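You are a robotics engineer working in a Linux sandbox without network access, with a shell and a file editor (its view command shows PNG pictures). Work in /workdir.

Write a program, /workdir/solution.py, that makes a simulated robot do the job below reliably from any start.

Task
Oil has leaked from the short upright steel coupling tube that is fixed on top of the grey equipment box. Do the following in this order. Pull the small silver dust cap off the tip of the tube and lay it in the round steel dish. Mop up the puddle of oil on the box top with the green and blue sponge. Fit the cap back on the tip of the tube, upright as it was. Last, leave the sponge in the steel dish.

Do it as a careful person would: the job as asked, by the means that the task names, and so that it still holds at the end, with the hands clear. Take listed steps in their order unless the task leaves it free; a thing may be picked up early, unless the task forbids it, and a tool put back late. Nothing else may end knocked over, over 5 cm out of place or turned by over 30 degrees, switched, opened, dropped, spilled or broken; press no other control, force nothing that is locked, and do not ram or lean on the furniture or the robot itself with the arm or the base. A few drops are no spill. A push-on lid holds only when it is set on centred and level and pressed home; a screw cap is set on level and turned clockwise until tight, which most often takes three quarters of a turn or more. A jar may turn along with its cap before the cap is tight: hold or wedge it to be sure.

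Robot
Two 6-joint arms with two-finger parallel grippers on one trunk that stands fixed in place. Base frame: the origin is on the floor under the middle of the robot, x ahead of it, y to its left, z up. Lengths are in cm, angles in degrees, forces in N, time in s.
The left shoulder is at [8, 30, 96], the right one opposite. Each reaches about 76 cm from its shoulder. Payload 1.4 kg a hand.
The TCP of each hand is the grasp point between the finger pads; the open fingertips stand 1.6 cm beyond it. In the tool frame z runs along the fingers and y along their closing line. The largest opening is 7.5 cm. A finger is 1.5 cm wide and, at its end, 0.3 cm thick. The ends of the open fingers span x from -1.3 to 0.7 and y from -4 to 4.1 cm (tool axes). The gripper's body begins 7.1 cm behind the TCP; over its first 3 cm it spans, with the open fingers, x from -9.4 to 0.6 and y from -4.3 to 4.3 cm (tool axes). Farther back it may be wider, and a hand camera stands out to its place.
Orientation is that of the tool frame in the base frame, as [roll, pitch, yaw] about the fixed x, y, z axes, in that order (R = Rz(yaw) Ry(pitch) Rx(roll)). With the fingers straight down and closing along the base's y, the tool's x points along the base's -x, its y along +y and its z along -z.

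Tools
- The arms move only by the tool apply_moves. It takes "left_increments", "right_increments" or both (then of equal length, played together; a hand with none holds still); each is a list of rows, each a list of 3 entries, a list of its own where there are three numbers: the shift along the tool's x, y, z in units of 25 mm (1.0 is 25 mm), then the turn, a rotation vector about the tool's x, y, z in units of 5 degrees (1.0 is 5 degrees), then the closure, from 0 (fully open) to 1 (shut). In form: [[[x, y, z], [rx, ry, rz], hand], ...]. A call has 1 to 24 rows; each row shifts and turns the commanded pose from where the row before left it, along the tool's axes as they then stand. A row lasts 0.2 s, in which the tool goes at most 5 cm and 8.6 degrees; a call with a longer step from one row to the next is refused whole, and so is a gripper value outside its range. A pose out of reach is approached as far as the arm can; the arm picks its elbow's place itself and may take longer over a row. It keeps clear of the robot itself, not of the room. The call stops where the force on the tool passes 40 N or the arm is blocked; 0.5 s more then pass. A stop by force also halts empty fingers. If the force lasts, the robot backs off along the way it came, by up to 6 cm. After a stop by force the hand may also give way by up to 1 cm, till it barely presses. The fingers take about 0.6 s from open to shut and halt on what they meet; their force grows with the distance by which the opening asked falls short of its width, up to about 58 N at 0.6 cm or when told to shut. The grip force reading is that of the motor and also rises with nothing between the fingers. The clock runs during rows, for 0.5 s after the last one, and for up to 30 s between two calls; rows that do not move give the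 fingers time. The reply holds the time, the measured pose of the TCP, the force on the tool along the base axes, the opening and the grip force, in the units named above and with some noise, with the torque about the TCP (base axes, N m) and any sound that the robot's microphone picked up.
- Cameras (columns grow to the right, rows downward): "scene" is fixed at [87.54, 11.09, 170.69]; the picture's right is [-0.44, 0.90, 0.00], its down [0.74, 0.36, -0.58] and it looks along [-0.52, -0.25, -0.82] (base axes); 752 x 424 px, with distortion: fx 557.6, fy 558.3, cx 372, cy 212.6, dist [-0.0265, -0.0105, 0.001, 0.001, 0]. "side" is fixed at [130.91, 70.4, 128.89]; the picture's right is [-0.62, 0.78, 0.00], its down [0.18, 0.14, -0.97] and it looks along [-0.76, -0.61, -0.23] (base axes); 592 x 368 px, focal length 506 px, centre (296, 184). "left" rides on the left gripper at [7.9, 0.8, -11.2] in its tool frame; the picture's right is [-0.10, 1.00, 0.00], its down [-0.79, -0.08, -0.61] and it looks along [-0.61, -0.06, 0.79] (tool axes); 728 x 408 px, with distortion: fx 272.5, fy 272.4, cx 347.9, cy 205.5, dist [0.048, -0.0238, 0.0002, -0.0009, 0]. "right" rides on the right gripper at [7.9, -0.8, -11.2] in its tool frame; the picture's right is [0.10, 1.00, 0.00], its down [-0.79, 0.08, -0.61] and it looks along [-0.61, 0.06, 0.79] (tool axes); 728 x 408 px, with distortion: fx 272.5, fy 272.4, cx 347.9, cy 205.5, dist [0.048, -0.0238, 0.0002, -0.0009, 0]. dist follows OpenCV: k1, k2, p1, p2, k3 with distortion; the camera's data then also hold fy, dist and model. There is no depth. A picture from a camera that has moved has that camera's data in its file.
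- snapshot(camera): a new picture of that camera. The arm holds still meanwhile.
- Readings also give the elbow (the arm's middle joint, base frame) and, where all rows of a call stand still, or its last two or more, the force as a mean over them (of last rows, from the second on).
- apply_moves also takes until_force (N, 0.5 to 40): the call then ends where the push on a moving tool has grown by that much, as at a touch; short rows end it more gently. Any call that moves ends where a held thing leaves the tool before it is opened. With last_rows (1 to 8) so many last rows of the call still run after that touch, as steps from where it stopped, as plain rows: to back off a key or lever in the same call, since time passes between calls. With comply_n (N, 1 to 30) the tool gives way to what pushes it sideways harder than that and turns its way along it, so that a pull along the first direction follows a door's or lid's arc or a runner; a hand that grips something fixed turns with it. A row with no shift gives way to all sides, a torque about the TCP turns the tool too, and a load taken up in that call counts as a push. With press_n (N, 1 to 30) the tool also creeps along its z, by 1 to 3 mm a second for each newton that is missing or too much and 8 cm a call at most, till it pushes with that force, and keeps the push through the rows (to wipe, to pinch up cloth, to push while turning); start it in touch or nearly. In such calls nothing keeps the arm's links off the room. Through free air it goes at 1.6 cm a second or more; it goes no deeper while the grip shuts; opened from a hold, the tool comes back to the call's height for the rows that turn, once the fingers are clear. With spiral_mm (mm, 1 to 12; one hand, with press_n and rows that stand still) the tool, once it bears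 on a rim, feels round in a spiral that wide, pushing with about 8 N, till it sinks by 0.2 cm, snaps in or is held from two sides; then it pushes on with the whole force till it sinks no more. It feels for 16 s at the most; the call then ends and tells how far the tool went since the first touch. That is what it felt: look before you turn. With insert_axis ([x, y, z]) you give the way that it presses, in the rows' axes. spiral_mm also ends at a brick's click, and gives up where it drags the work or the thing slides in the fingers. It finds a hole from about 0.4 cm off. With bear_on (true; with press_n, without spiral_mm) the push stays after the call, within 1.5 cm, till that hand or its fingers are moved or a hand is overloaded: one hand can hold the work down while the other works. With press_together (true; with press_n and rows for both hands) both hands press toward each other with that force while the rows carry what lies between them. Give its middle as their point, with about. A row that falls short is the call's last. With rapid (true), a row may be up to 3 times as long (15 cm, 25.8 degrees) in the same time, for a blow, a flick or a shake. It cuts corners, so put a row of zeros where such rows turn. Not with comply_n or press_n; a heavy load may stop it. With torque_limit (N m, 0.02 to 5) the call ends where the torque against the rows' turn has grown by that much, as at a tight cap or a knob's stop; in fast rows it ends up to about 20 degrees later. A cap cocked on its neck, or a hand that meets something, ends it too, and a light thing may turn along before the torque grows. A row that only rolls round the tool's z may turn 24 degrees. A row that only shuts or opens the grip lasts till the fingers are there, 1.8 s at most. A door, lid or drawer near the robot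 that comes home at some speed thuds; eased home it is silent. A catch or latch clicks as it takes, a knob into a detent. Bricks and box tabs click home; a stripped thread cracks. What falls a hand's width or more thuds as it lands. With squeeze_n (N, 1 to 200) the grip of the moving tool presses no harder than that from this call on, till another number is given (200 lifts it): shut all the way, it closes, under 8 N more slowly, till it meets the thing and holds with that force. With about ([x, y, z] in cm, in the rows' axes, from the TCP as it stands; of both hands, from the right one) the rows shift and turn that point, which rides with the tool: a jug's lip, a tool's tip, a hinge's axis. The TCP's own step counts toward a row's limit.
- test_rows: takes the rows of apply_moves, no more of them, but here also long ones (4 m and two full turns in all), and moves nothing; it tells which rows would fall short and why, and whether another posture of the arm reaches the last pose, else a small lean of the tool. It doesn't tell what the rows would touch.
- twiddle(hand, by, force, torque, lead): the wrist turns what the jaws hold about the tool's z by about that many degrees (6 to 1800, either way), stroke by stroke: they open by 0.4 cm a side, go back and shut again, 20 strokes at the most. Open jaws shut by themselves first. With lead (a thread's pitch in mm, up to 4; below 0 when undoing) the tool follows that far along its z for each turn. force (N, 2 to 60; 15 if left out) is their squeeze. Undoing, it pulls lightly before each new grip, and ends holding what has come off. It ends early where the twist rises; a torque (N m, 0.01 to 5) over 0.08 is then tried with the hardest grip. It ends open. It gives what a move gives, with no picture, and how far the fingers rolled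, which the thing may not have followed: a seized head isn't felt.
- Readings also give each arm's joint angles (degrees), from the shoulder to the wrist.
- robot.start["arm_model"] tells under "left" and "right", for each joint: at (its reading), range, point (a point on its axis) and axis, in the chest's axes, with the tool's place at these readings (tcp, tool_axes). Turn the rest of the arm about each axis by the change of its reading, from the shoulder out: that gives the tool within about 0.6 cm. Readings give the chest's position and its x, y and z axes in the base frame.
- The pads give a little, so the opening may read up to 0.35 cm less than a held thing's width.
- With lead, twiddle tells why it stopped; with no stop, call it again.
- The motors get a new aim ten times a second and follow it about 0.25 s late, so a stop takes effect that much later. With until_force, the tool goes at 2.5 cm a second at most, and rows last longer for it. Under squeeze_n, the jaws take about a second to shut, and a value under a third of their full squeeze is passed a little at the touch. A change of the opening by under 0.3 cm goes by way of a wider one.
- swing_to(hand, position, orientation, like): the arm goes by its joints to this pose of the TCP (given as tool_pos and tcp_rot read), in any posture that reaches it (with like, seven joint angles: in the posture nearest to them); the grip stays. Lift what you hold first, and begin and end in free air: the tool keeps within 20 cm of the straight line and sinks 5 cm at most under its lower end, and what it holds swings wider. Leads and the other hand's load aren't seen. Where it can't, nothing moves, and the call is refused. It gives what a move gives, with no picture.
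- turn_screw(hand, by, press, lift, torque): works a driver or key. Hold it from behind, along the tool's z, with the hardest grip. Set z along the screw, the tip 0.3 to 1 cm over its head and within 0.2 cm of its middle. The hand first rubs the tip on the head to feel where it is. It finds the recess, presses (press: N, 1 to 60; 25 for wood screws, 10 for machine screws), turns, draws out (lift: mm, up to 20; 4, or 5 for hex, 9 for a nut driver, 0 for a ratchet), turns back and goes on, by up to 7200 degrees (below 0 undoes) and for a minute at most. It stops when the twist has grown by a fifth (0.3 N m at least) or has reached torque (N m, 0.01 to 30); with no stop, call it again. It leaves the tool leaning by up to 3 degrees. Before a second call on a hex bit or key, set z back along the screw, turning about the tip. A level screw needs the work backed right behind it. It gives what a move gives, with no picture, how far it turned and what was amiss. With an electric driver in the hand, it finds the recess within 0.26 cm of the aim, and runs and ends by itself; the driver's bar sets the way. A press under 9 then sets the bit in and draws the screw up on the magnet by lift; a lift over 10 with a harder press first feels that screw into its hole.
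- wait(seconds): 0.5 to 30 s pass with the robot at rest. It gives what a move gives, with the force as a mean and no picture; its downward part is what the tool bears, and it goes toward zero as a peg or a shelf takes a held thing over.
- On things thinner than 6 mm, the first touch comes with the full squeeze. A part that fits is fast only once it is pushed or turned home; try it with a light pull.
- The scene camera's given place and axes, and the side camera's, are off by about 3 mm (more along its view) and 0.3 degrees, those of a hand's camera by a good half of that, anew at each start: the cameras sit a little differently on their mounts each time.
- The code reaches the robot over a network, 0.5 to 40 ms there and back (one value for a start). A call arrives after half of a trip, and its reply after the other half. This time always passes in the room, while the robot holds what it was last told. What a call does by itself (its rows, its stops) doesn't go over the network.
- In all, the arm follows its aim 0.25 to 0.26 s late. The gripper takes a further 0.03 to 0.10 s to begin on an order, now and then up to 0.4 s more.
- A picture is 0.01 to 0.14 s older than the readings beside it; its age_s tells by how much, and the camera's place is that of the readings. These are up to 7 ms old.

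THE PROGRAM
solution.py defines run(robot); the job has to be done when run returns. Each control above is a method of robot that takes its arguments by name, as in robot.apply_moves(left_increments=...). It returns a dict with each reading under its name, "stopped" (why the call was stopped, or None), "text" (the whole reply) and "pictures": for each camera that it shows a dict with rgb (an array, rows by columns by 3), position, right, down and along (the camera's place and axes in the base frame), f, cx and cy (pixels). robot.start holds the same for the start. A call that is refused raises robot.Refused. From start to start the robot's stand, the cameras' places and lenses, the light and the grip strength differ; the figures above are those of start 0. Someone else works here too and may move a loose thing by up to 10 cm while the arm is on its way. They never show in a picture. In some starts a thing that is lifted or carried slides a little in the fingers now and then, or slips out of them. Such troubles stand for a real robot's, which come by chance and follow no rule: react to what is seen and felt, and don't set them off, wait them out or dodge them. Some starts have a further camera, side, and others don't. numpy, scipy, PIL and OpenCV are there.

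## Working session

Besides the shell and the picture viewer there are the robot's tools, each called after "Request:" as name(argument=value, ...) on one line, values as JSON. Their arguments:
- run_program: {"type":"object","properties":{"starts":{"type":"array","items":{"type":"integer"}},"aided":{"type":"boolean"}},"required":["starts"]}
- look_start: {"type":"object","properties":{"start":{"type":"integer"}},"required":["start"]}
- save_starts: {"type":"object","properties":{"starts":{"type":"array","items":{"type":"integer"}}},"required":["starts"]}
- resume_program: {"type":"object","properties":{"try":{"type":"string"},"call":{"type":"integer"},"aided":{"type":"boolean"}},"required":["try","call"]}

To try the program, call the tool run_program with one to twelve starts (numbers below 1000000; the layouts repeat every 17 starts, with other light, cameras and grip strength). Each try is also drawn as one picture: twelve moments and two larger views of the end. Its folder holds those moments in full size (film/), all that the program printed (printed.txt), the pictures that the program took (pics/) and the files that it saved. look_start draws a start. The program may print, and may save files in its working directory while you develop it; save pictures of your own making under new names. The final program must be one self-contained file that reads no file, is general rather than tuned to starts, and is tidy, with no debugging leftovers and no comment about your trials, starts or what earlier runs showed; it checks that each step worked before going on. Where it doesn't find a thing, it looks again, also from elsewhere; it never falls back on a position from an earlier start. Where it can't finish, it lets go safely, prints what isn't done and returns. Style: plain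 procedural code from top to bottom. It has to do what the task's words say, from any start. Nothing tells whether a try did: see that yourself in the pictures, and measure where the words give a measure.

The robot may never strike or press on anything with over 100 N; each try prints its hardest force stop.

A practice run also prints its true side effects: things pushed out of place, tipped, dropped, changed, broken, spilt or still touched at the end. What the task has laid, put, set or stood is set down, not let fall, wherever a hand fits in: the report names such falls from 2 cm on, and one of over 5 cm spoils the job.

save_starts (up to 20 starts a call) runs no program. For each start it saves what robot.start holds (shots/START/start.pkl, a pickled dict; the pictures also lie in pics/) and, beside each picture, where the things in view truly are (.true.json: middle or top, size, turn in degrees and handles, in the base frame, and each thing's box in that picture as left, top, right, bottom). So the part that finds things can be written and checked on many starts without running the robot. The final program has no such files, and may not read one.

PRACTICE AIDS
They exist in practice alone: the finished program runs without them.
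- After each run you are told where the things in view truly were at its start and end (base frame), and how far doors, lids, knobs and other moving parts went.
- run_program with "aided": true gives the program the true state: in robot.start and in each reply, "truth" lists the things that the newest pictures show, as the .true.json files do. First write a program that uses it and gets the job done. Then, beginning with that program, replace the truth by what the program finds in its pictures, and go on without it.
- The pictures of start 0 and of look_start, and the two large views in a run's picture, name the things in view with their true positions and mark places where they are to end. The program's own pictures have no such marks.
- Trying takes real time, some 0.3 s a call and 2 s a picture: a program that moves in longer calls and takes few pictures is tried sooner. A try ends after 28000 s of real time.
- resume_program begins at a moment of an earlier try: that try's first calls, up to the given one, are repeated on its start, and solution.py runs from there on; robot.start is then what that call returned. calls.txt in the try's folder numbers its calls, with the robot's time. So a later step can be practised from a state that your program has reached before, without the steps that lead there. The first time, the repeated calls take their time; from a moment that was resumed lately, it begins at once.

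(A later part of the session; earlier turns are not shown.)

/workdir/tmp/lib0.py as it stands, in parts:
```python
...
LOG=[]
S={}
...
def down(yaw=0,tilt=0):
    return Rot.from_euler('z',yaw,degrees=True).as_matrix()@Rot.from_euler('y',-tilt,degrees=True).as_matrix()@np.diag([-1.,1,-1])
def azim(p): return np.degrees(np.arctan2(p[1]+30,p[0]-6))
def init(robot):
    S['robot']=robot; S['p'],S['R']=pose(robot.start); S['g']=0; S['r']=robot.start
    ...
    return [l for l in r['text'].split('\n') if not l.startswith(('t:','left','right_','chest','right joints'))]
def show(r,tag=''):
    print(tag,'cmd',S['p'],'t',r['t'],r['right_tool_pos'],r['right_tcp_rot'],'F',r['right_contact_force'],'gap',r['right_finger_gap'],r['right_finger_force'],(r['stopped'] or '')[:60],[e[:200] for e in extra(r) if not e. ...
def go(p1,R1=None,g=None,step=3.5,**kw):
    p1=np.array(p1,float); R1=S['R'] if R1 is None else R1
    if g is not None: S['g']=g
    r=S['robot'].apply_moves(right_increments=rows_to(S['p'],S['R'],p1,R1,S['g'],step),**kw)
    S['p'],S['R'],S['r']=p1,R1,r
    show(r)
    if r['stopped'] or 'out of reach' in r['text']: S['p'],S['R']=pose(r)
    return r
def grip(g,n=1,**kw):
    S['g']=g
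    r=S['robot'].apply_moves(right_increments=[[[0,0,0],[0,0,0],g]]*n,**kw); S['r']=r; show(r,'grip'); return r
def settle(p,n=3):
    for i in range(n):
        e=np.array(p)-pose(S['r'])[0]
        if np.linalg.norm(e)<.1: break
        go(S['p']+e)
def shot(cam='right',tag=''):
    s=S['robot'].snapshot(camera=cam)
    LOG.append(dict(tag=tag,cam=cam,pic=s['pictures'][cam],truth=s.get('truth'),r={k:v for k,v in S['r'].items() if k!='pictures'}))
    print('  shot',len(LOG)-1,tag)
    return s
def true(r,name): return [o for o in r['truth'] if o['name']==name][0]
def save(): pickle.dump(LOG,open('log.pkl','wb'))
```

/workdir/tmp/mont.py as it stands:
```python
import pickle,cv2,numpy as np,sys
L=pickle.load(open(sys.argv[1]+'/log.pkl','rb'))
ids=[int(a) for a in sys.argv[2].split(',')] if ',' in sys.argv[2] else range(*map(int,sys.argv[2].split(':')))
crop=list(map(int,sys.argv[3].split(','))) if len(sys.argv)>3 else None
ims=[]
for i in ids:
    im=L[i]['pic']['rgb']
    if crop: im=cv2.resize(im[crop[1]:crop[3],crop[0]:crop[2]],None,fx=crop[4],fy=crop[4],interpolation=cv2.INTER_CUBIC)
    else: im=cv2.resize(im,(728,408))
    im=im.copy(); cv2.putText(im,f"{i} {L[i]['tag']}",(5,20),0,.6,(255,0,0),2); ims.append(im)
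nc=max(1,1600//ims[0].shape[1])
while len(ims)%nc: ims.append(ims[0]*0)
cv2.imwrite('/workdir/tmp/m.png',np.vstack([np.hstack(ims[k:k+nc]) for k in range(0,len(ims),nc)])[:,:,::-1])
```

```bash
cd /workdir; sed 's/  */ /g' runs/004_start0/printed.txt | cut -c1-230 | head -62
```

```text
 cmd [ 39.88 -30.05 96.58] t 1.2 [39.73, -30.12, 95.95] [179.7, -0.4, -180.0] F [-0.9, -0.3, -2.6] gap 7.52 0.1 [] [([60.0, -26.5, 90.9], 0)]
 cmd [ 56. -26.5 98.9] t 2.7 [55.72, -26.62, 99.26] [-179.9, 29.9, -176.4] F [-11.2, -1.3, -5.3] gap 4.51 0.0 [] [([60.0, -26.5, 90.9], 0)]
 cmd [ 59.7 -26.52 96.35] t 3.6 [59.64, -26.53, 96.83] [-179.9, 30.7, -176.5] F [-11.6, -1.1, -3.3] gap 4.51 0.0 [] [([60.0, -26.5, 90.9], 0)]
 cmd [ 59.7 -26.52 92.75] t 4.5 [59.59, -26.49, 92.24] [-179.9, 29.2, -176.5] F [7.7, 0.2, 1.2] gap 4.51 0.0 [] [([60.0, -26.5, 90.9], 0)]
 cmd [ 59.81 -26.55 92.86] t 5.2 [59.64, -26.56, 92.29] [-179.9, 29.2, -176.6] F [-7.3, -1.0, -3.1] gap 4.51 0.0 [] [([60.0, -26.5, 90.9], 0)]
 shot 0 at
grip cmd [ 59.81 -26.55 92.86] t 7.2 [59.71, -26.46, 92.45] [-180.0, 29.5, -176.3] F [3.7, 0.3, 0.4] gap 2.18 34.0 [] [([60.0, -26.5, 90.9], 0)]
 shot 1 gripped
 cmd [ 59.81 -26.55 96.36] t 9.2 [59.75, -26.54, 95.8] [-179.6, 29.6, -176.0] F [-5.5, -0.2, -3.2] gap 2.17 33.7 ['heard: pop'] [([60.0, -26.5, 94.2], 1)]
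 shot 2 up
----- [0. 0. 0.] plain
 cmd [ 59.81 -26.55 95.06] t 9.9 [59.63, -26.5, 94.16] [-179.6, 28.8, -175.9] F [8.9, 0.2, 2.1] gap 2.17 33.8 [] [([59.9, -26.5, 92.5], 1)]
 cmd [ 59.91 -26.55 95.46] t 10.7 [59.68, -26.56, 94.48] [-179.7, 29.0, -176.0] F [-10.4, -0.4, -4.4] gap 2.17 33.4 [] [([60.0, -26.5, 92.9], 1)]
 shot 3 before
 cmd [ 59.91 -26.55 94.56] t 12.1 [59.79, -26.51, 93.98] [-179.6, 29.1, -176.0] F [5.6, 1.4, 1.5] gap 2.17 33.4 [] [([60.0, -26.5, 92.4], 1)]
 cmd [ 59.91 -26.55 93.66] t 13.4 [59.79, -26.46, 93.04] [-179.6, 29.0, -175.9] F [0.9, -0.1, 0.0] gap 2.17 33.3 [] [([60.0, -26.5, 91.4], 1)]
 cmd [ 59.91 -26.55 92.76] t 14.7 [59.76, -26.51, 92.58] [-179.6, 29.2, -176.0] F [8.5, -0.1, 4.2] gap 2.17 33.5 [] [([60.0, -26.5, 91.0], 1)]
 cmd [ 59.91 -26.55 91.86] t 16.0 [59.78, -26.49, 92.54] [-179.6, 29.8, -176.0] F [8.0, 0.0, 5.7] gap 2.17 33.5 [] [([60.0, -26.5, 91.0], 2)]
 shot 4 after
 cmd [ 59.91 -26.55 93.86] t 17.3 [59.87, -26.51, 94.11] [-179.6, 30.4, -176.0] F [-6.6, -0.9, -2.3] gap 2.17 33.1 [] [([60.2, -26.5, 92.6], 2)]
 cmd [ 59.91 -26.55 95.85] t 18.6 [59.84, -26.52, 96.19] [-179.7, 30.5, -176.0] F [-8.5, -0.7, -2.6] gap 2.17 33.3 [] [([60.1, -26.5, 94.7], 2)]
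----- [0.2 0.01 0. ] plain
 cmd [ 60.01 -26.54 94.05] t 19.5 [59.93, -26.56, 94.12] [-179.7, 29.9, -176.0] F [-5.1, 0.4, -2.3] gap 2.17 33.4 [] [([60.2, -26.5, 92.6], 2)]
 cmd [ 60.01 -26.52 94.35] t 20.3 [59.87, -26.51, 94.24] [-179.7, 29.8, -176.0] F [-6.1, 0.0, -2.0] gap 2.17 33.6 [] [([60.2, -26.5, 92.7], 2)]
 cmd [ 60.01 -26.51 94.55] t 21.0 [59.92, -26.5, 94.48] [-179.7, 30.0, -176.0] F [-6.2, -0.6, -2.0] gap 2.17 33.2 [] [([60.2, -26.5, 92.9], 2)]
 shot 5 before
 cmd [ 60.01 -26.51 93.65] t 22.3 [59.88, -26.49, 93.78] [-179.7, 29.8, -176.0] F [4.0, 0.2, 2.0] gap 2.17 33.9 [] [([60.2, -26.5, 92.2], 2)]
 cmd [ 60.01 -26.51 92.75] t 23.6 [59.96, -26.45, 93.64] [-179.6, 30.3, -175.9] F [7.7, 0.1, 6.4] gap 2.17 33.5 [] [([60.2, -26.5, 92.1], 2)]
 cmd [ 60.01 -26.51 91.85] t 24.9 [59.96, -26.48, 93.61] [-179.6, 31.1, -176.0] F [6.1, -0.1, 6.6] gap 2.15 33.1 [] [([60.2, -26.5, 92.1], 2)]
 cmd [ 60.01 -26.51 90.95] t 26.2 [60.0, -26.48, 93.53] [-179.6, 31.5, -176.0] F [6.7, 0.6, 9.1] gap 2.15 32.8 [] [([60.3, -26.5, 92.1], 2)]
 shot 6 after
 cmd [ 60.01 -26.51 92.95] t 27.6 [59.92, -26.49, 93.69] [-179.7, 30.8, -176.0] F [-9.0, -0.4, -1.6] gap 2.15 33.2 [] [([60.2, -26.5, 92.2], 2)]
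 cmd [ 60.01 -26.51 95.85] t 29.3 [60.0, -26.5, 96.37] [-179.7, 30.6, -176.0] F [-7.8, -0.4, -2.6] gap 2.15 33.0 [] [([60.3, -26.5, 94.9], 2)]
----- [-0.2 -0.01 -0. ] plain
 cmd [ 59.51 -26.52 93.85] t 30.0 [59.63, -26.52, 92.94] [-179.7, 29.0, -176.0] F [11.7, 0.7, 1.6] gap 2.15 32.2 [] [([59.9, -26.5, 91.3], 2)]
 cmd [ 59.41 -26.54 95.45] t 30.7 [59.37, -26.56, 94.62] [-179.7, 29.1, -176.0] F [-2.4, -0.9, -3.9] gap 2.15 32.6 [] [([59.6, -26.5, 93.0], 2)]
 cmd [ 59.61 -26.55 95.35] t 31.4 [59.56, -26.51, 95.16] [-179.7, 29.7, -176.0] F [-10.1, -0.3, -3.5] gap 2.15 33.2 [] [([59.8, -26.5, 93.6], 2)]
 shot 7 before
 cmd [ 59.61 -26.55 94.45] t 32.8 [59.5, -26.54, 94.28] [-179.7, 29.4, -176.0] F [6.7, 1.0, 2.7] gap 2.15 33.1 [] [([59.8, -26.5, 92.7], 2)]
 cmd [ 59.61 -26.55 93.55] t 34.1 [59.63, -26.51, 93.67] [-179.7, 29.8, -176.0] F [7.5, 0.4, 2.1] gap 2.15 32.7 [] [([59.9, -26.5, 92.1], 2)]
 cmd [ 59.61 -26.55 92.65] t 35.4 [59.66, -26.49, 92.61] [-179.7, 29.8, -176.0] F [5.0, 0.0, 1.7] gap 2.15 32.3 [] [([59.9, -26.5, 91.0], 2)]
 cmd [ 59.61 -26.55 91.75] t 36.7 [59.76, -26.44, 92.5] [-179.7, 30.3, -175.9] F [8.2, 0.8, 7.5] gap 2.15 32.3 [] [([60.0, -26.5, 91.0], 2)]
 shot 8 after
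 cmd [ 59.61 -26.55 93.75] t 38.0 [59.53, -26.55, 93.96] [-179.7, 30.2, -176.0] F [-4.8, -0.5, -2.9] gap 2.15 32.4 [] [([59.8, -26.5, 92.4], 2)]
 cmd [ 59.61 -26.55 95.85] t 39.6 [59.54, -26.61, 96.35] [-179.7, 30.5, -176.0] F [-12.4, -1.2, -4.8] gap 2.15 32.8 [] [([59.8, -26.5, 94.8], 2)]
----- [-0.02 0.3 0. ] plain
 cmd [ 59.79 -26.25 93.95] t 40.3 [59.79, -26.36, 94.88] [-179.7, 30.6, -176.0] F [0.9, -0.7, 2.8] gap 2.15 32.9 [] [([60.1, -26.5, 93.4], 2)]
 cmd [ 59.67 -25.95 93.45] t 41.0 [59.59, -26.16, 93.79] [-179.8, 29.8, -176.1] F [4.0, 0.0, 2.4] gap 2.15 33.1 [] [([59.9, -26.4, 92.2], 2)]
 cmd [ 59.75 -25.75 94.15] t 41.7 [59.62, -25.98, 94.39] [-179.8, 30.1, -176.0] F [-7.1, -1.2, -3.0] gap 2.15 33.1 [] [([59.9, -26.2, 92.9], 2)]
 shot 9 before
 cmd [ 59.75 -25.75 93.25] t 43.0 [59.67, -25.96, 93.68] [-179.8, 30.0, -176.0] F [3.5, -0.3, 1.9] gap 2.15 33.1 [] [([59.9, -26.2, 92.1], 2)]
 cmd [ 59.75 -25.75 92.35] t 44.3 [59.76, -25.92, 93.66] [-179.8, 30.7, -176.1] F [10.0, 0.4, 6.2] gap 2.15 32.4 [] [([60.0, -26.1, 92.1], 2)]
 cmd [ 59.75 -25.75 91.45] t 45.6 [59.79, -25.91, 93.57] [-179.8, 31.2, -176.1] F [5.9, 0.4, 8.1] gap 2.15 33.4 [] [([60.1, -26.1, 92.1], 2)]
 cmd [ 59.75 -25.75 90.55] t 47.0 [59.81, -25.91, 93.52] [-179.8, 31.8, -176.1] F [4.5, -0.5, 9.4] gap 2.15 32.7 [] [([60.1, -26.1, 92.1], 3)]
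 shot 10 after
 cmd [ 59.75 -25.75 92.55] t 48.3 [59.8, -25.88, 93.6] [-179.8, 31.1, -176.1] F [-7.8, -1.6, -1.5] gap 2.15 32.8 [] [([60.1, -26.1, 92.1], 2)]
 cmd [ 59.75 -25.75 95.85] t 50.2 [59.66, -25.87, 96.4] [-179.8, 30.4, -176.1] F [-13.7, -1.8, -5.4] gap 2.15 32.6 [] [([60.0, -26.1, 94.9], 2)]
----- [0.35 0.02 0. ] spiral
 cmd [ 60.1 -26.13 93.85] t 50.9 [60.07, -26.05, 94.64] [-179.8, 30.4, -176.2] F [3.7, 0.3, 3.1] gap 2.15 32.7 [] [([60.3, -26.1, 93.1], 2)]
 cmd [ 60.15 -26.51 93.65] t 51.6 [60.03, -26.4, 94.23] [-179.7, 30.1, -176.3] F [1.8, 0.1, 0.7] gap 2.15 32.9 [] [([60.3, -26.3, 92.7], 2)]
 cmd [ 60.2 -26.68 93.85] t 52.4 [60.05, -26.54, 94.26] [-179.6, 30.1, -176.3] F [-2.6, 0.9, -1.2] gap 2.15 32.4 [] [([60.3, -26.5, 92.7], 2)]
 shot 11 before
```

```bash
cd /workdir; sed 's/  */ /g' runs/004_start0/printed.txt | cut -c1-260 | sed -n 63,74p; python3 tmp/mont.py runs/004_start0 0,1,2,3,4,6,10,12 300,60,400,220,4
```

```text
 cmd [ 60.2 -26.68 93.45] t 53.3 [60.18, -26.55, 94.26] [-179.6, 30.4, -176.3] F [2.2, 0.4, 0.7] gap 2.15 32.3 [] [([60.5, -26.5, 92.7], 2)]
spiral cmd [ 60.2 -26.68 93.45] t 70.8 [59.75, -26.32, 93.41] [179.2, 45.7, -176.0] F [2.3, -1.3, 9.9] gap 2.14 32.5 ['the right tool went since the first touch: [-0.07, 0.02, 0.03]'] [([60.7, -26.5, 92.3], 16)]
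 shot 12 after
 cmd [ 59.75 -26.32 95.41] t 72.1 [59.55, -26.33, 93.54] [179.4, 43.6, -175.9] F [-0.8, 0.5, 0.9] gap 2.14 32.8 [] [([60.4, -26.4, 92.3], 13)]
 cmd [ 59.75 -26.32 95.85] t 72.8 [59.28, -26.36, 93.54] [179.5, 42.3, -175.9] F [1.3, -0.4, 2.3] gap 2.14 32.5 [] [([60.1, -26.4, 92.3], 12)]
----- [-0.35 -0.02 -0. ] spiral
 cmd [ 59.3 -26.44 96.45] t 73.5 [58.18, -26.72, 93.34] [-179.9, 39.5, -176.0] F [1.6, -0.4, 3.9] gap 2.14 32.9 [] [([58.8, -26.8, 92.0], 9)]
 cmd [ 60.15 -26.17 97.35] t 74.3 [57.76, -26.63, 93.38] [-179.8, 36.5, -176.0] F [-6.5, -1.0, 1.4] gap 2.14 32.3 [] [([58.3, -26.9, 92.0], 6)]
 cmd [ 61.5 -25.79 98.25] t 75.0 [57.95, -26.6, 93.41] [-179.7, 33.3, -176.1] F [-10.1, -0.7, 2.2] gap 2.14 32.3 [] [([58.3, -26.8, 92.1], 3)]
 shot 13 before
 cmd [ 61.5 -25.79 97.85] t 75.9 [57.98, -26.59, 93.42] [-179.7, 33.4, -176.1] F [-0.9, -2.4, 6.3] gap 2.14 32.5 [] [([58.4, -26.8, 92.1], 3)]
spiral cmd [ 61.5 -25.79 97.85] t 92.8 [57.64, -26.5, 93.1] [-179.6, 43.6, -176.4] F [5.1, -1.3, 8.0] gap 2.14 32.2 ['the right tool went since the first touch: [-0.11, 0.0, -0.28]'] [([58.5, -26.8, 91.9], 13)]
```

View /workdir/tmp/m.png

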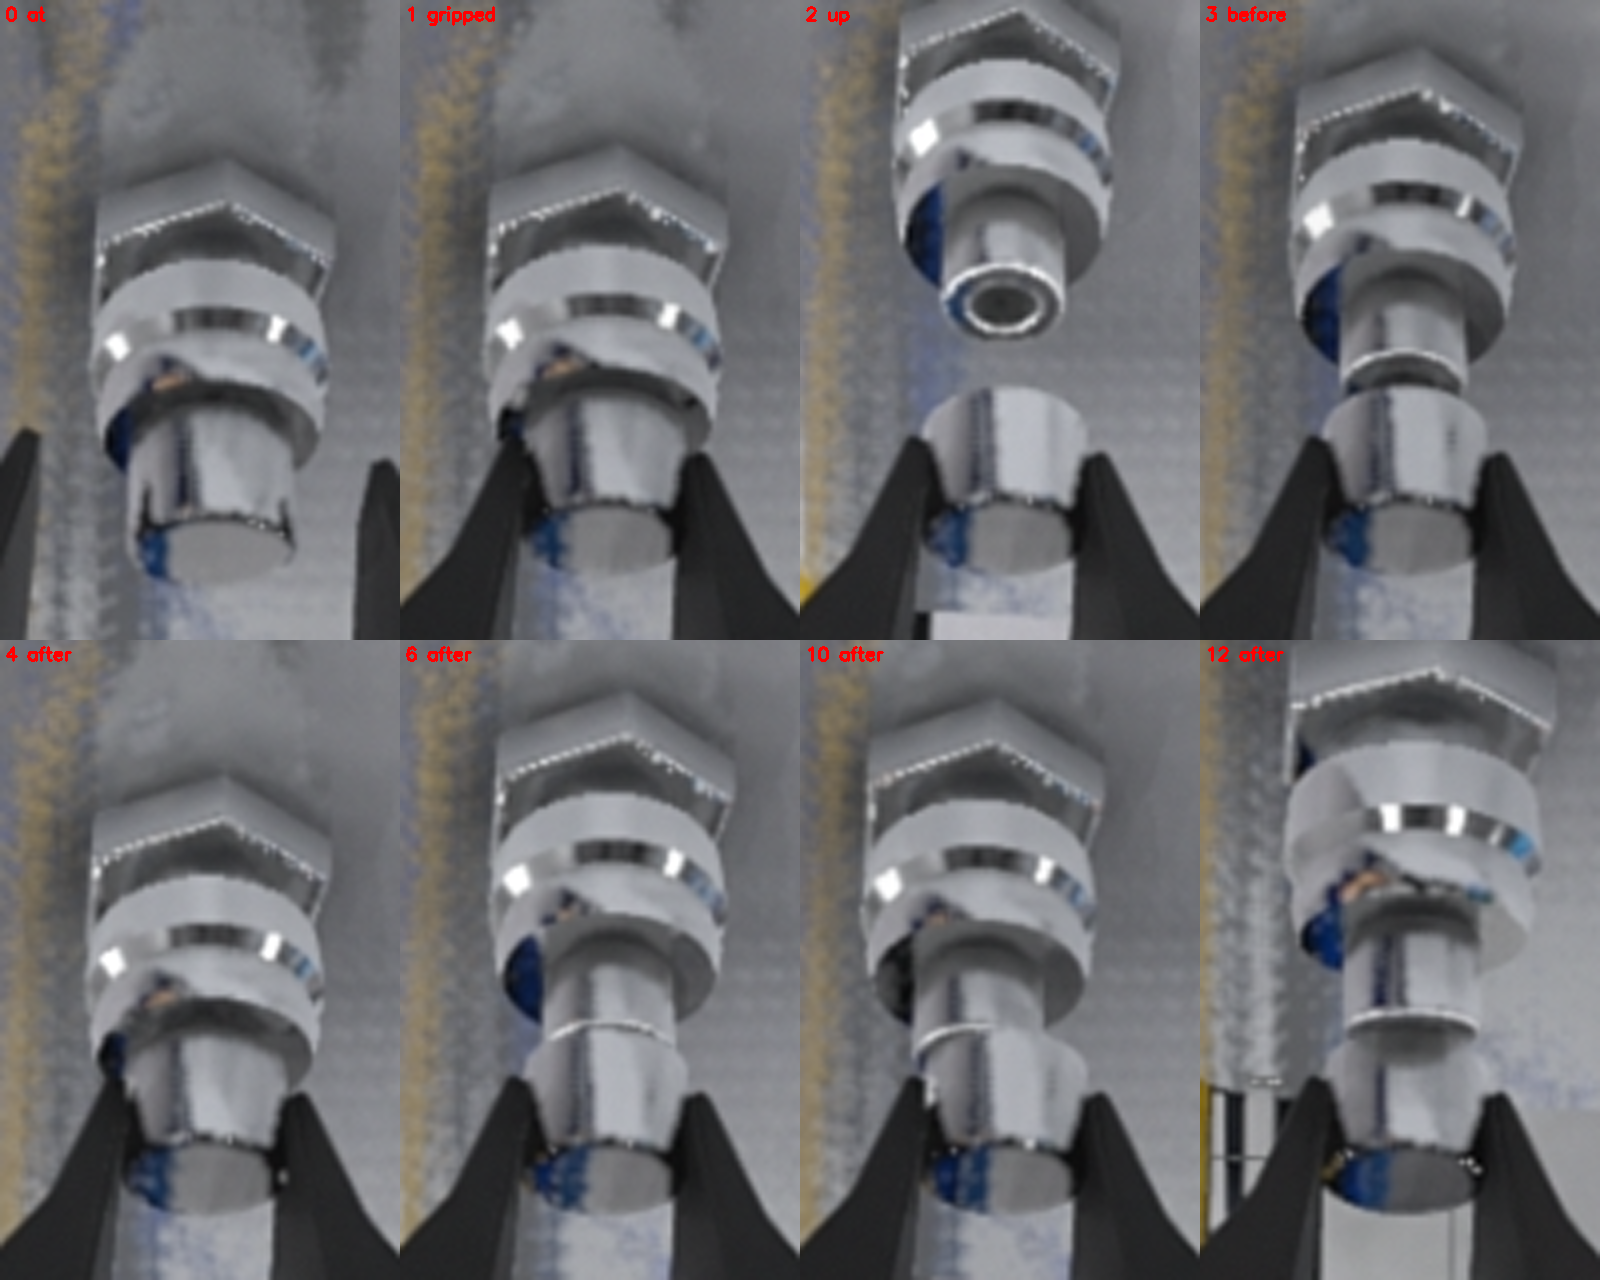

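```bash
cd /workdir; python3 - <<'E'
s=open('tmp/lib0.py').read()
s=s.replace("def show(r,tag=''):\n","CALLS=[]\ndef show(r,tag=''):\n    CALLS.append(dict(p=S['p'].copy(),R=S['R'].copy(),r={k:v for k,v in r.items() if k!='pictures'}))\n")
s=s.replace("def save(): pickle.dump(LOG,open('log.pkl','wb'))","def save(): pickle.dump(LOG,open('log.pkl','wb')); pickle.dump(CALLS,open('calls.pkl','wb'))")
open('tmp/lib0.py','w').write(s)
E
cat tmp/lib0.py - > solution.py <<'E'
def run(robot):
    init(robot)
    cap=np.array(true(robot.start,'coupling dust cap')['centre']); dish=np.array(true(robot.start,'steel parts dish')['centre']); sp=np.array(true(robot.start,'sponge')['centre'])
    go(S['p']+[0,0,8])
    R=down(azim(cap),30); fw=np.array([np.cos(np.radians(azim(cap))),np.sin(np.radians(azim(cap))),0]); sd=np.array([-fw[1],fw[0],0]); up=np.array([0,0,1.])
    go(cap+[-4,0,8],R,g=.4)
    t=cap-.3*fw+[0,0,1.45]
    go(t+[0,0,4]); go(t+[0,0,.4]); settle(t)
    grip(1,squeeze_n=40)
    p0=S['p'].copy()
    for k in range(1,8): go(p0+k*(.5*up+.25*fw),down(azim(cap),30+k*.5),step=.3)
    C=lambda: np.array(true(S['r'],'coupling dust cap')['centre'])
    go(p0+3.5*up,R)
    go(S['p']-.7*up,step=.3)
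    for k in range(4):
        e=cap-C(); e[2]=-.4
        go(S['p']+e,step=.3)
    print('--- press')
    p0=S['p'].copy()
    for k in range(1,9):
        go(p0-k*(.8*up+.4*fw*(k>1)),down(azim(cap),30-k*.8),step=.4)
        if 'heard' in S['r']['text']: break
    shot(tag='pressed')
    go(p0-.5*up,R,step=.5)
    grip(.4); go(S['p']+5*up); shot(tag='left')
    S['watch']='sponge'
    print('--- sponge')
    go([46,-14,98],down(10,20),g=0); shot(tag='over')
    R=down(0,20)
    t=sp+[-.5,0,1.0]
    go(t+[0,0,6],R); shot(tag='pre'); go(t+[0,0,.3]); settle(t,2); shot(tag='at')
    grip(1,squeeze_n=10); shot(tag='gripped')
    go(S['p']+[0,0,4]); shot(tag='lifted')
    go([46,-21,S['p'][2]]); shot('scene')
    go([46,-21,t[2]-1],step=.5); shot('scene'); shot(tag='on')
    go([49,-21,t[2]-1],step=.5); shot('scene')
    go([52,-21,t[2]-1],step=.5); shot('scene')
    go([50,-21,t[2]+4],step=1); go([47,-10,t[2]+4]); shot('scene'); shot(tag='off')
    save()
E
```

```text
(no output)
```

Request:
run_program(starts=[9], aided=true)

```text
start 9: the program ran to its end; ended at 54 s after 57 calls; force stops 0; side effects: sponge tipped; sponge is still touched; picture: runs/005_start9/film.png
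truly, at the start (base frame, cm): coupling dust cap middle [60.0, -26.5, 90.9], turned 0.0 degrees; parts dish top [48.4, 5.0, 88.0], turned 0.0 degrees; sponge middle [47.4, -10.0, 88.2]; round locating nest middle [43.0, 31.0, 90.7], turned 0.0 degrees; pendant power switch middle [36.1, 10.0, 79.5], turned to 90.0 degrees (shut 0.0, open 90.0); pendant stop button middle [36.1, -8.0, 80.3], slid to 0.0 (shut 0.0, open 0.5); antenna middle [60.3, -31.7, 70.0], turned to 0.0 degrees (shut 0.0, open 180.0); sealed kit pack middle [59.3, 30.5, 87.9], turned 0.0 degrees; sealed kit pack middle [59.5, 30.5, 90.6], turned 1.0 degrees; steel parts dish middle [48.4, 5.0, 88.7], turned 0.0 degrees; cordless control pendant middle [35.8, 1.0, 67.5], turned -90.0 degrees; emergency stop button middle [73.7, -32.7, 74.9], slid to 0.0 (shut 0.0, open 0.6); blue reset button middle [73.8, -30.6, 68.7], slid to -0.0 (shut 0.0, open 0.3)
truly, at the end (base frame, cm): coupling dust cap middle [60.0, -26.5, 90.9], turned 0.0 degrees; parts dish top [48.4, 5.0, 88.0], turned 0.0 degrees; sponge middle [46.8, -9.4, 94.9]; round locating nest middle [43.0, 31.0, 90.7], turned 0.0 degrees; steel parts dish middle [48.4, 5.0, 88.7], turned 0.0 degrees; pendant stop button middle [36.1, -8.0, 80.3], slid to 0.0 (shut 0.0, open 0.5); pendant power switch middle [36.1, 10.0, 79.5], turned to 90.0 degrees (shut 0.0, open 90.0); sealed kit pack middle [59.3, 30.5, 87.9], turned 0.0 degrees; sealed kit pack middle [59.5, 30.5, 90.6], turned 1.0 degrees; cordless control pendant middle [35.8, 1.0, 67.5], turned -90.0 degrees
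truly, parts that move: pendant power switch turns from 0 (shut) to 90 (open) degrees: 90 at the start, 90 to 90 on the way, 90 at the end; pendant stop button slides from 0 (shut) to 5 (open) mm: 0 at the start, 0 to 0 on the way, 0 at the end; antenna turns from 0 (shut) to 180 (open) degrees: 0 at the start, 0 to 0 on the way, 0 at the end; emergency stop button slides from 0 (shut) to 6 (open) mm: 0 at the start, 0 to 0 on the way, 0 at the end; blue reset button slides from 0 (shut) to 3 (open) mm: -0 at the start, -0 to -0 on the way, -0 at the end
 shot 0 pressed
 cmd [ 59.65 -26.51  92.42] t 31.7 [59.63, -26.54, 91.98] [-179.9, 29.7, -176.3] F [-5.8, -0.9, -2.4] gap 2.16 31.3  [] [([60.0, -26.5, 90.9], 0)]
grip cmd [ 59.65 -26.51  92.42] t 32.7 [59.53, -26.57, 91.99] [-179.9, 29.5, -176.3] F [-2.2, -0.2, -0.8] gap 4.44 0.1  [] [([60.0, -26.5, 90.9], 0)]
 cmd [ 59.65 -26.51  97.42] t 33.6 [59.66, -26.59, 97.72] [-179.9, 30.4, -176.3] F [-9.5, -1.0, -3.1] gap 4.44 0.1  [] [([60.0, -26.5, 90.9], 0)]
  shot 1 left
--- sponge
 cmd [ 46. -14.  98.] t 35.3 [46.37, -13.92, 97.68] [179.6, 19.8, -169.7] F [6.1, 2.9, 3.3] gap 7.42 0.0  [] [([47.4, -10.0, 88.2], None)]
  shot 2 over
 cmd [ 46.9 -10.   95.2] t 36.3 [46.59, -10.21, 95.28] [179.9, 19.6, -179.7] F [-6.7, -5.0, -2.3] gap 7.42 0.1  [] [([47.4, -10.0, 88.2], None)]
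  shot 3 pre
 cmd [ 46.9 -10.   89.5] t 37.2 [47.05, -9.97, 90.48] [179.5, 21.0, -179.9] F [4.5, 2.6, 3.5] gap 7.43 0.1  [] [([47.4, -10.0, 88.3], None)]
 cmd [ 46.75 -10.03  88.22] t 38.0 [47.11, -10.28, 89.43] [-179.7, 21.6, 180.0] F [1.1, 0.6, 4.8] gap 7.43 0.7  [] [([47.4, -10.4, 88.7], None)]
 cmd [46.54 -9.75 87.99] t 38.7 [47.0, -10.23, 89.18] [-179.7, 21.5, -179.9] F [0.9, -0.3, 2.5] gap 7.42 0.0  [] [([46.7, -9.8, 90.0], None)]
  shot 4 at
grip cmd [46.54 -9.75 87.99] t 42.5 [46.71, -9.82, 88.51] [179.8, 20.6, 179.9] F [1.1, -0.4, 1.8] gap 2.65 7.7  [] [([46.6, -9.4, 89.9], None)]
  shot 5 gripped
 cmd [46.54 -9.75 91.99] t 43.4 [46.34, -10.05, 90.97] [-179.3, 18.9, -179.8] F [-1.4, -1.4, -2.8] gap 2.65 7.7  [] [([46.3, -9.6, 92.2], None)]
  shot 6 lifted
 cmd [ 46.   -21.    91.99] t 44.8 [46.04, -21.06, 91.65] [-179.6, 19.4, 179.8] F [4.4, 1.5, 0.4] gap 2.65 8.3  [] [([46.0, -20.8, 93.1], None)]
  shot 7 
 cmd [ 46.  -21.   88.2] t 46.9 [46.13, -21.06, 88.73] [-179.8, 20.6, 179.7] F [-0.6, 1.9, 2.2] gap 2.65 7.5  [] [([46.1, -20.8, 90.2], None)]
  shot 8 
  shot 9 on
 cmd [ 49.  -21.   88.2] t 48.7 [48.92, -20.92, 88.41] [-179.9, 20.5, 179.8] F [-6.9, -0.9, -0.8] gap 2.65 7.6  [] [([48.9, -20.6, 89.9], None)]
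  shot 10 
 cmd [ 52.  -21.   88.2] t 50.4 [51.91, -20.91, 88.46] [-179.8, 20.5, 179.8] F [-5.9, -0.8, 0.1] gap 2.65 7.8  [] [([51.8, -20.6, 90.0], None)]
  shot 11 
 cmd [ 50.  -21.   93.2] t 52.2 [49.94, -21.23, 92.37] [-179.5, 19.1, -179.9] F [4.3, 1.4, -1.6] gap 2.65 7.8  [] [([49.9, -21.1, 93.8], None)]
 cmd [ 47.  -10.   93.2] t 53.5 [46.9, -10.02, 93.58] [179.5, 20.3, -179.8] F [-1.7, -1.4, -0.3] gap 2.65 8.0  [] [([46.8, -9.4, 94.9], None)]
  shot 12 
  shot 13 off
```

```bash
cd /workdir; sed 's/  */ /g' runs/005_start9/printed.txt | cut -c1-200 | sed -n 4,30p; python3 tmp/mont.py runs/005_start9 2,3,4,5,11,13
```

```text
 cmd [ 59.7 -26.52 92.75] t 4.5 [59.75, -26.53, 93.38] [179.9, 30.4, -176.5] F [3.4, 0.7, 1.6] gap 4.51 0.0 [] [([60.0, -26.5, 90.9], 0)]
 cmd [ 59.65 -26.51 91.72] t 5.3 [59.71, -26.51, 92.4] [179.9, 30.4, -176.5] F [3.1, 0.1, 2.8] gap 4.51 0.1 [] [([60.0, -26.5, 90.9], 0)]
grip cmd [ 59.65 -26.51 91.72] t 7.3 [59.62, -26.57, 91.95] [-180.0, 30.3, -176.5] F [1.4, 0.5, 2.5] gap 2.16 31.4 [] [([60.0, -26.5, 90.9], 0)]
 cmd [ 59.9 -26.49 92.22] t 8.2 [59.67, -26.57, 91.99] [-180.0, 29.8, -176.5] F [-8.7, -0.1, -2.5] gap 2.16 31.9 [] [([60.0, -26.5, 90.9], 0)]
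 cmd [ 60.15 -26.48 92.72] t 9.2 [59.67, -26.56, 92.01] [180.0, 29.6, -176.6] F [-6.9, -0.4, -3.5] gap 2.16 31.6 [] [([60.0, -26.5, 90.9], 0)]
 cmd [ 60.4 -26.46 93.22] t 10.1 [59.72, -26.6, 92.09] [-180.0, 29.3, -176.5] F [4.2, -1.0, -2.0] gap 2.16 31.0 [] [([60.0, -26.5, 90.9], 0)]
 cmd [ 60.65 -26.44 93.72] t 11.0 [59.72, -26.46, 92.05] [-179.9, 28.9, -176.3] F [-12.6, -0.9, -7.2] gap 2.16 31.7 [] [([60.0, -26.5, 90.9], 0)]
 cmd [ 60.9 -26.43 94.22] t 11.9 [59.75, -26.56, 92.11] [-179.9, 28.4, -176.4] F [-3.8, -0.4, -5.4] gap 2.16 31.4 [] [([60.0, -26.5, 90.9], 0)]
 cmd [ 61.15 -26.41 94.72] t 12.9 [59.76, -26.53, 92.14] [-179.9, 28.0, -176.4] F [-2.3, 0.6, -6.7] gap 2.16 32.2 [] [([60.0, -26.5, 90.9], 0)]
 cmd [ 61.4 -26.4 95.22] t 13.8 [59.8, -26.6, 92.21] [-179.9, 27.6, -176.4] F [5.2, -0.7, -4.6] gap 2.16 31.5 [] [([60.0, -26.5, 90.9], 0)]
 cmd [ 59.65 -26.51 95.22] t 14.5 [59.69, -26.62, 92.18] [-180.0, 27.5, -176.4] F [7.9, 2.0, -7.3] gap 2.16 31.5 [] [([60.0, -26.5, 90.9], 0)]
 cmd [ 59.65 -26.51 94.52] t 15.7 [59.67, -26.61, 92.15] [-179.9, 27.8, -176.4] F [12.1, 0.4, -1.8] gap 2.16 31.6 [] [([60.0, -26.5, 90.9], 0)]
 cmd [ 59.65 -26.51 94.12] t 16.6 [59.66, -26.6, 92.12] [-179.9, 28.0, -176.4] F [10.8, 0.5, -1.8] gap 2.16 31.7 [] [([60.0, -26.5, 90.9], 0)]
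 cmd [ 59.65 -26.51 93.72] t 17.5 [59.66, -26.57, 92.1] [-179.9, 28.2, -176.3] F [10.0, 0.5, -0.3] gap 2.16 31.1 [] [([60.0, -26.5, 90.9], 0)]
 cmd [ 59.65 -26.51 93.32] t 18.4 [59.65, -26.56, 92.08] [-179.9, 28.4, -176.3] F [11.1, 1.0, 0.1] gap 2.16 31.1 [] [([60.0, -26.5, 90.9], 0)]
 cmd [ 59.65 -26.51 92.92] t 19.4 [59.63, -26.52, 92.08] [-179.9, 29.0, -176.3] F [13.8, 0.3, 1.3] gap 2.16 31.8 [] [([60.0, -26.5, 90.9], 0)]
--- press
 cmd [ 59.65 -26.51 92.12] t 20.3 [59.65, -26.56, 92.02] [-179.9, 29.1, -176.3] F [-3.9, -0.4, -1.7] gap 2.16 31.5 [] [([60.0, -26.5, 90.9], 0)]
 cmd [ 58.85 -26.56 91.32] t 21.6 [59.58, -26.61, 91.97] [-179.9, 30.2, -176.4] F [8.3, 0.2, 3.9] gap 2.16 31.8 [] [([60.0, -26.5, 90.9], 0)]
 cmd [ 58.45 -26.59 90.52] t 22.7 [59.55, -26.57, 91.92] [-179.9, 30.7, -176.3] F [8.6, -0.3, 5.0] gap 2.16 31.4 [] [([60.0, -26.5, 90.9], 0)]
 cmd [ 58.05 -26.61 89.72] t 23.9 [59.52, -26.55, 91.86] [-179.9, 31.4, -176.3] F [4.8, 0.4, 6.2] gap 2.16 31.4 [] [([60.0, -26.5, 90.9], 0)]
 cmd [ 57.66 -26.64 88.92] t 25.0 [59.5, -26.52, 91.79] [-179.9, 31.7, -176.4] F [-1.5, -0.1, 5.6] gap 2.16 31.8 [] [([60.0, -26.5, 90.9], 0)]
 cmd [ 57.26 -26.66 88.12] t 26.1 [59.47, -26.53, 91.76] [-179.8, 32.4, -176.3] F [3.5, 0.2, 8.5] gap 2.16 32.0 [] [([60.0, -26.5, 90.9], 0)]
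 cmd [ 56.86 -26.69 87.32] t 27.2 [59.46, -26.56, 91.71] [-179.8, 32.6, -176.3] F [3.2, 0.7, 10.2] gap 2.16 31.5 [] [([60.0, -26.5, 90.9], 0)]
 cmd [ 56.46 -26.72 86.52] t 28.4 [59.43, -26.63, 91.67] [-179.9, 33.2, -176.5] F [0.4, -1.0, 10.9] gap 2.16 31.6 [] [([60.0, -26.5, 90.9], 0)]
 shot 0 pressed
 cmd [ 59.65 -26.51 92.42] t 31.7 [59.63, -26.54, 91.98] [-179.9, 29.7, -176.3] F [-5.8, -0.9, -2.4] gap 2.16 31.3 [] [([60.0, -26.5, 90.9], 0)]
```

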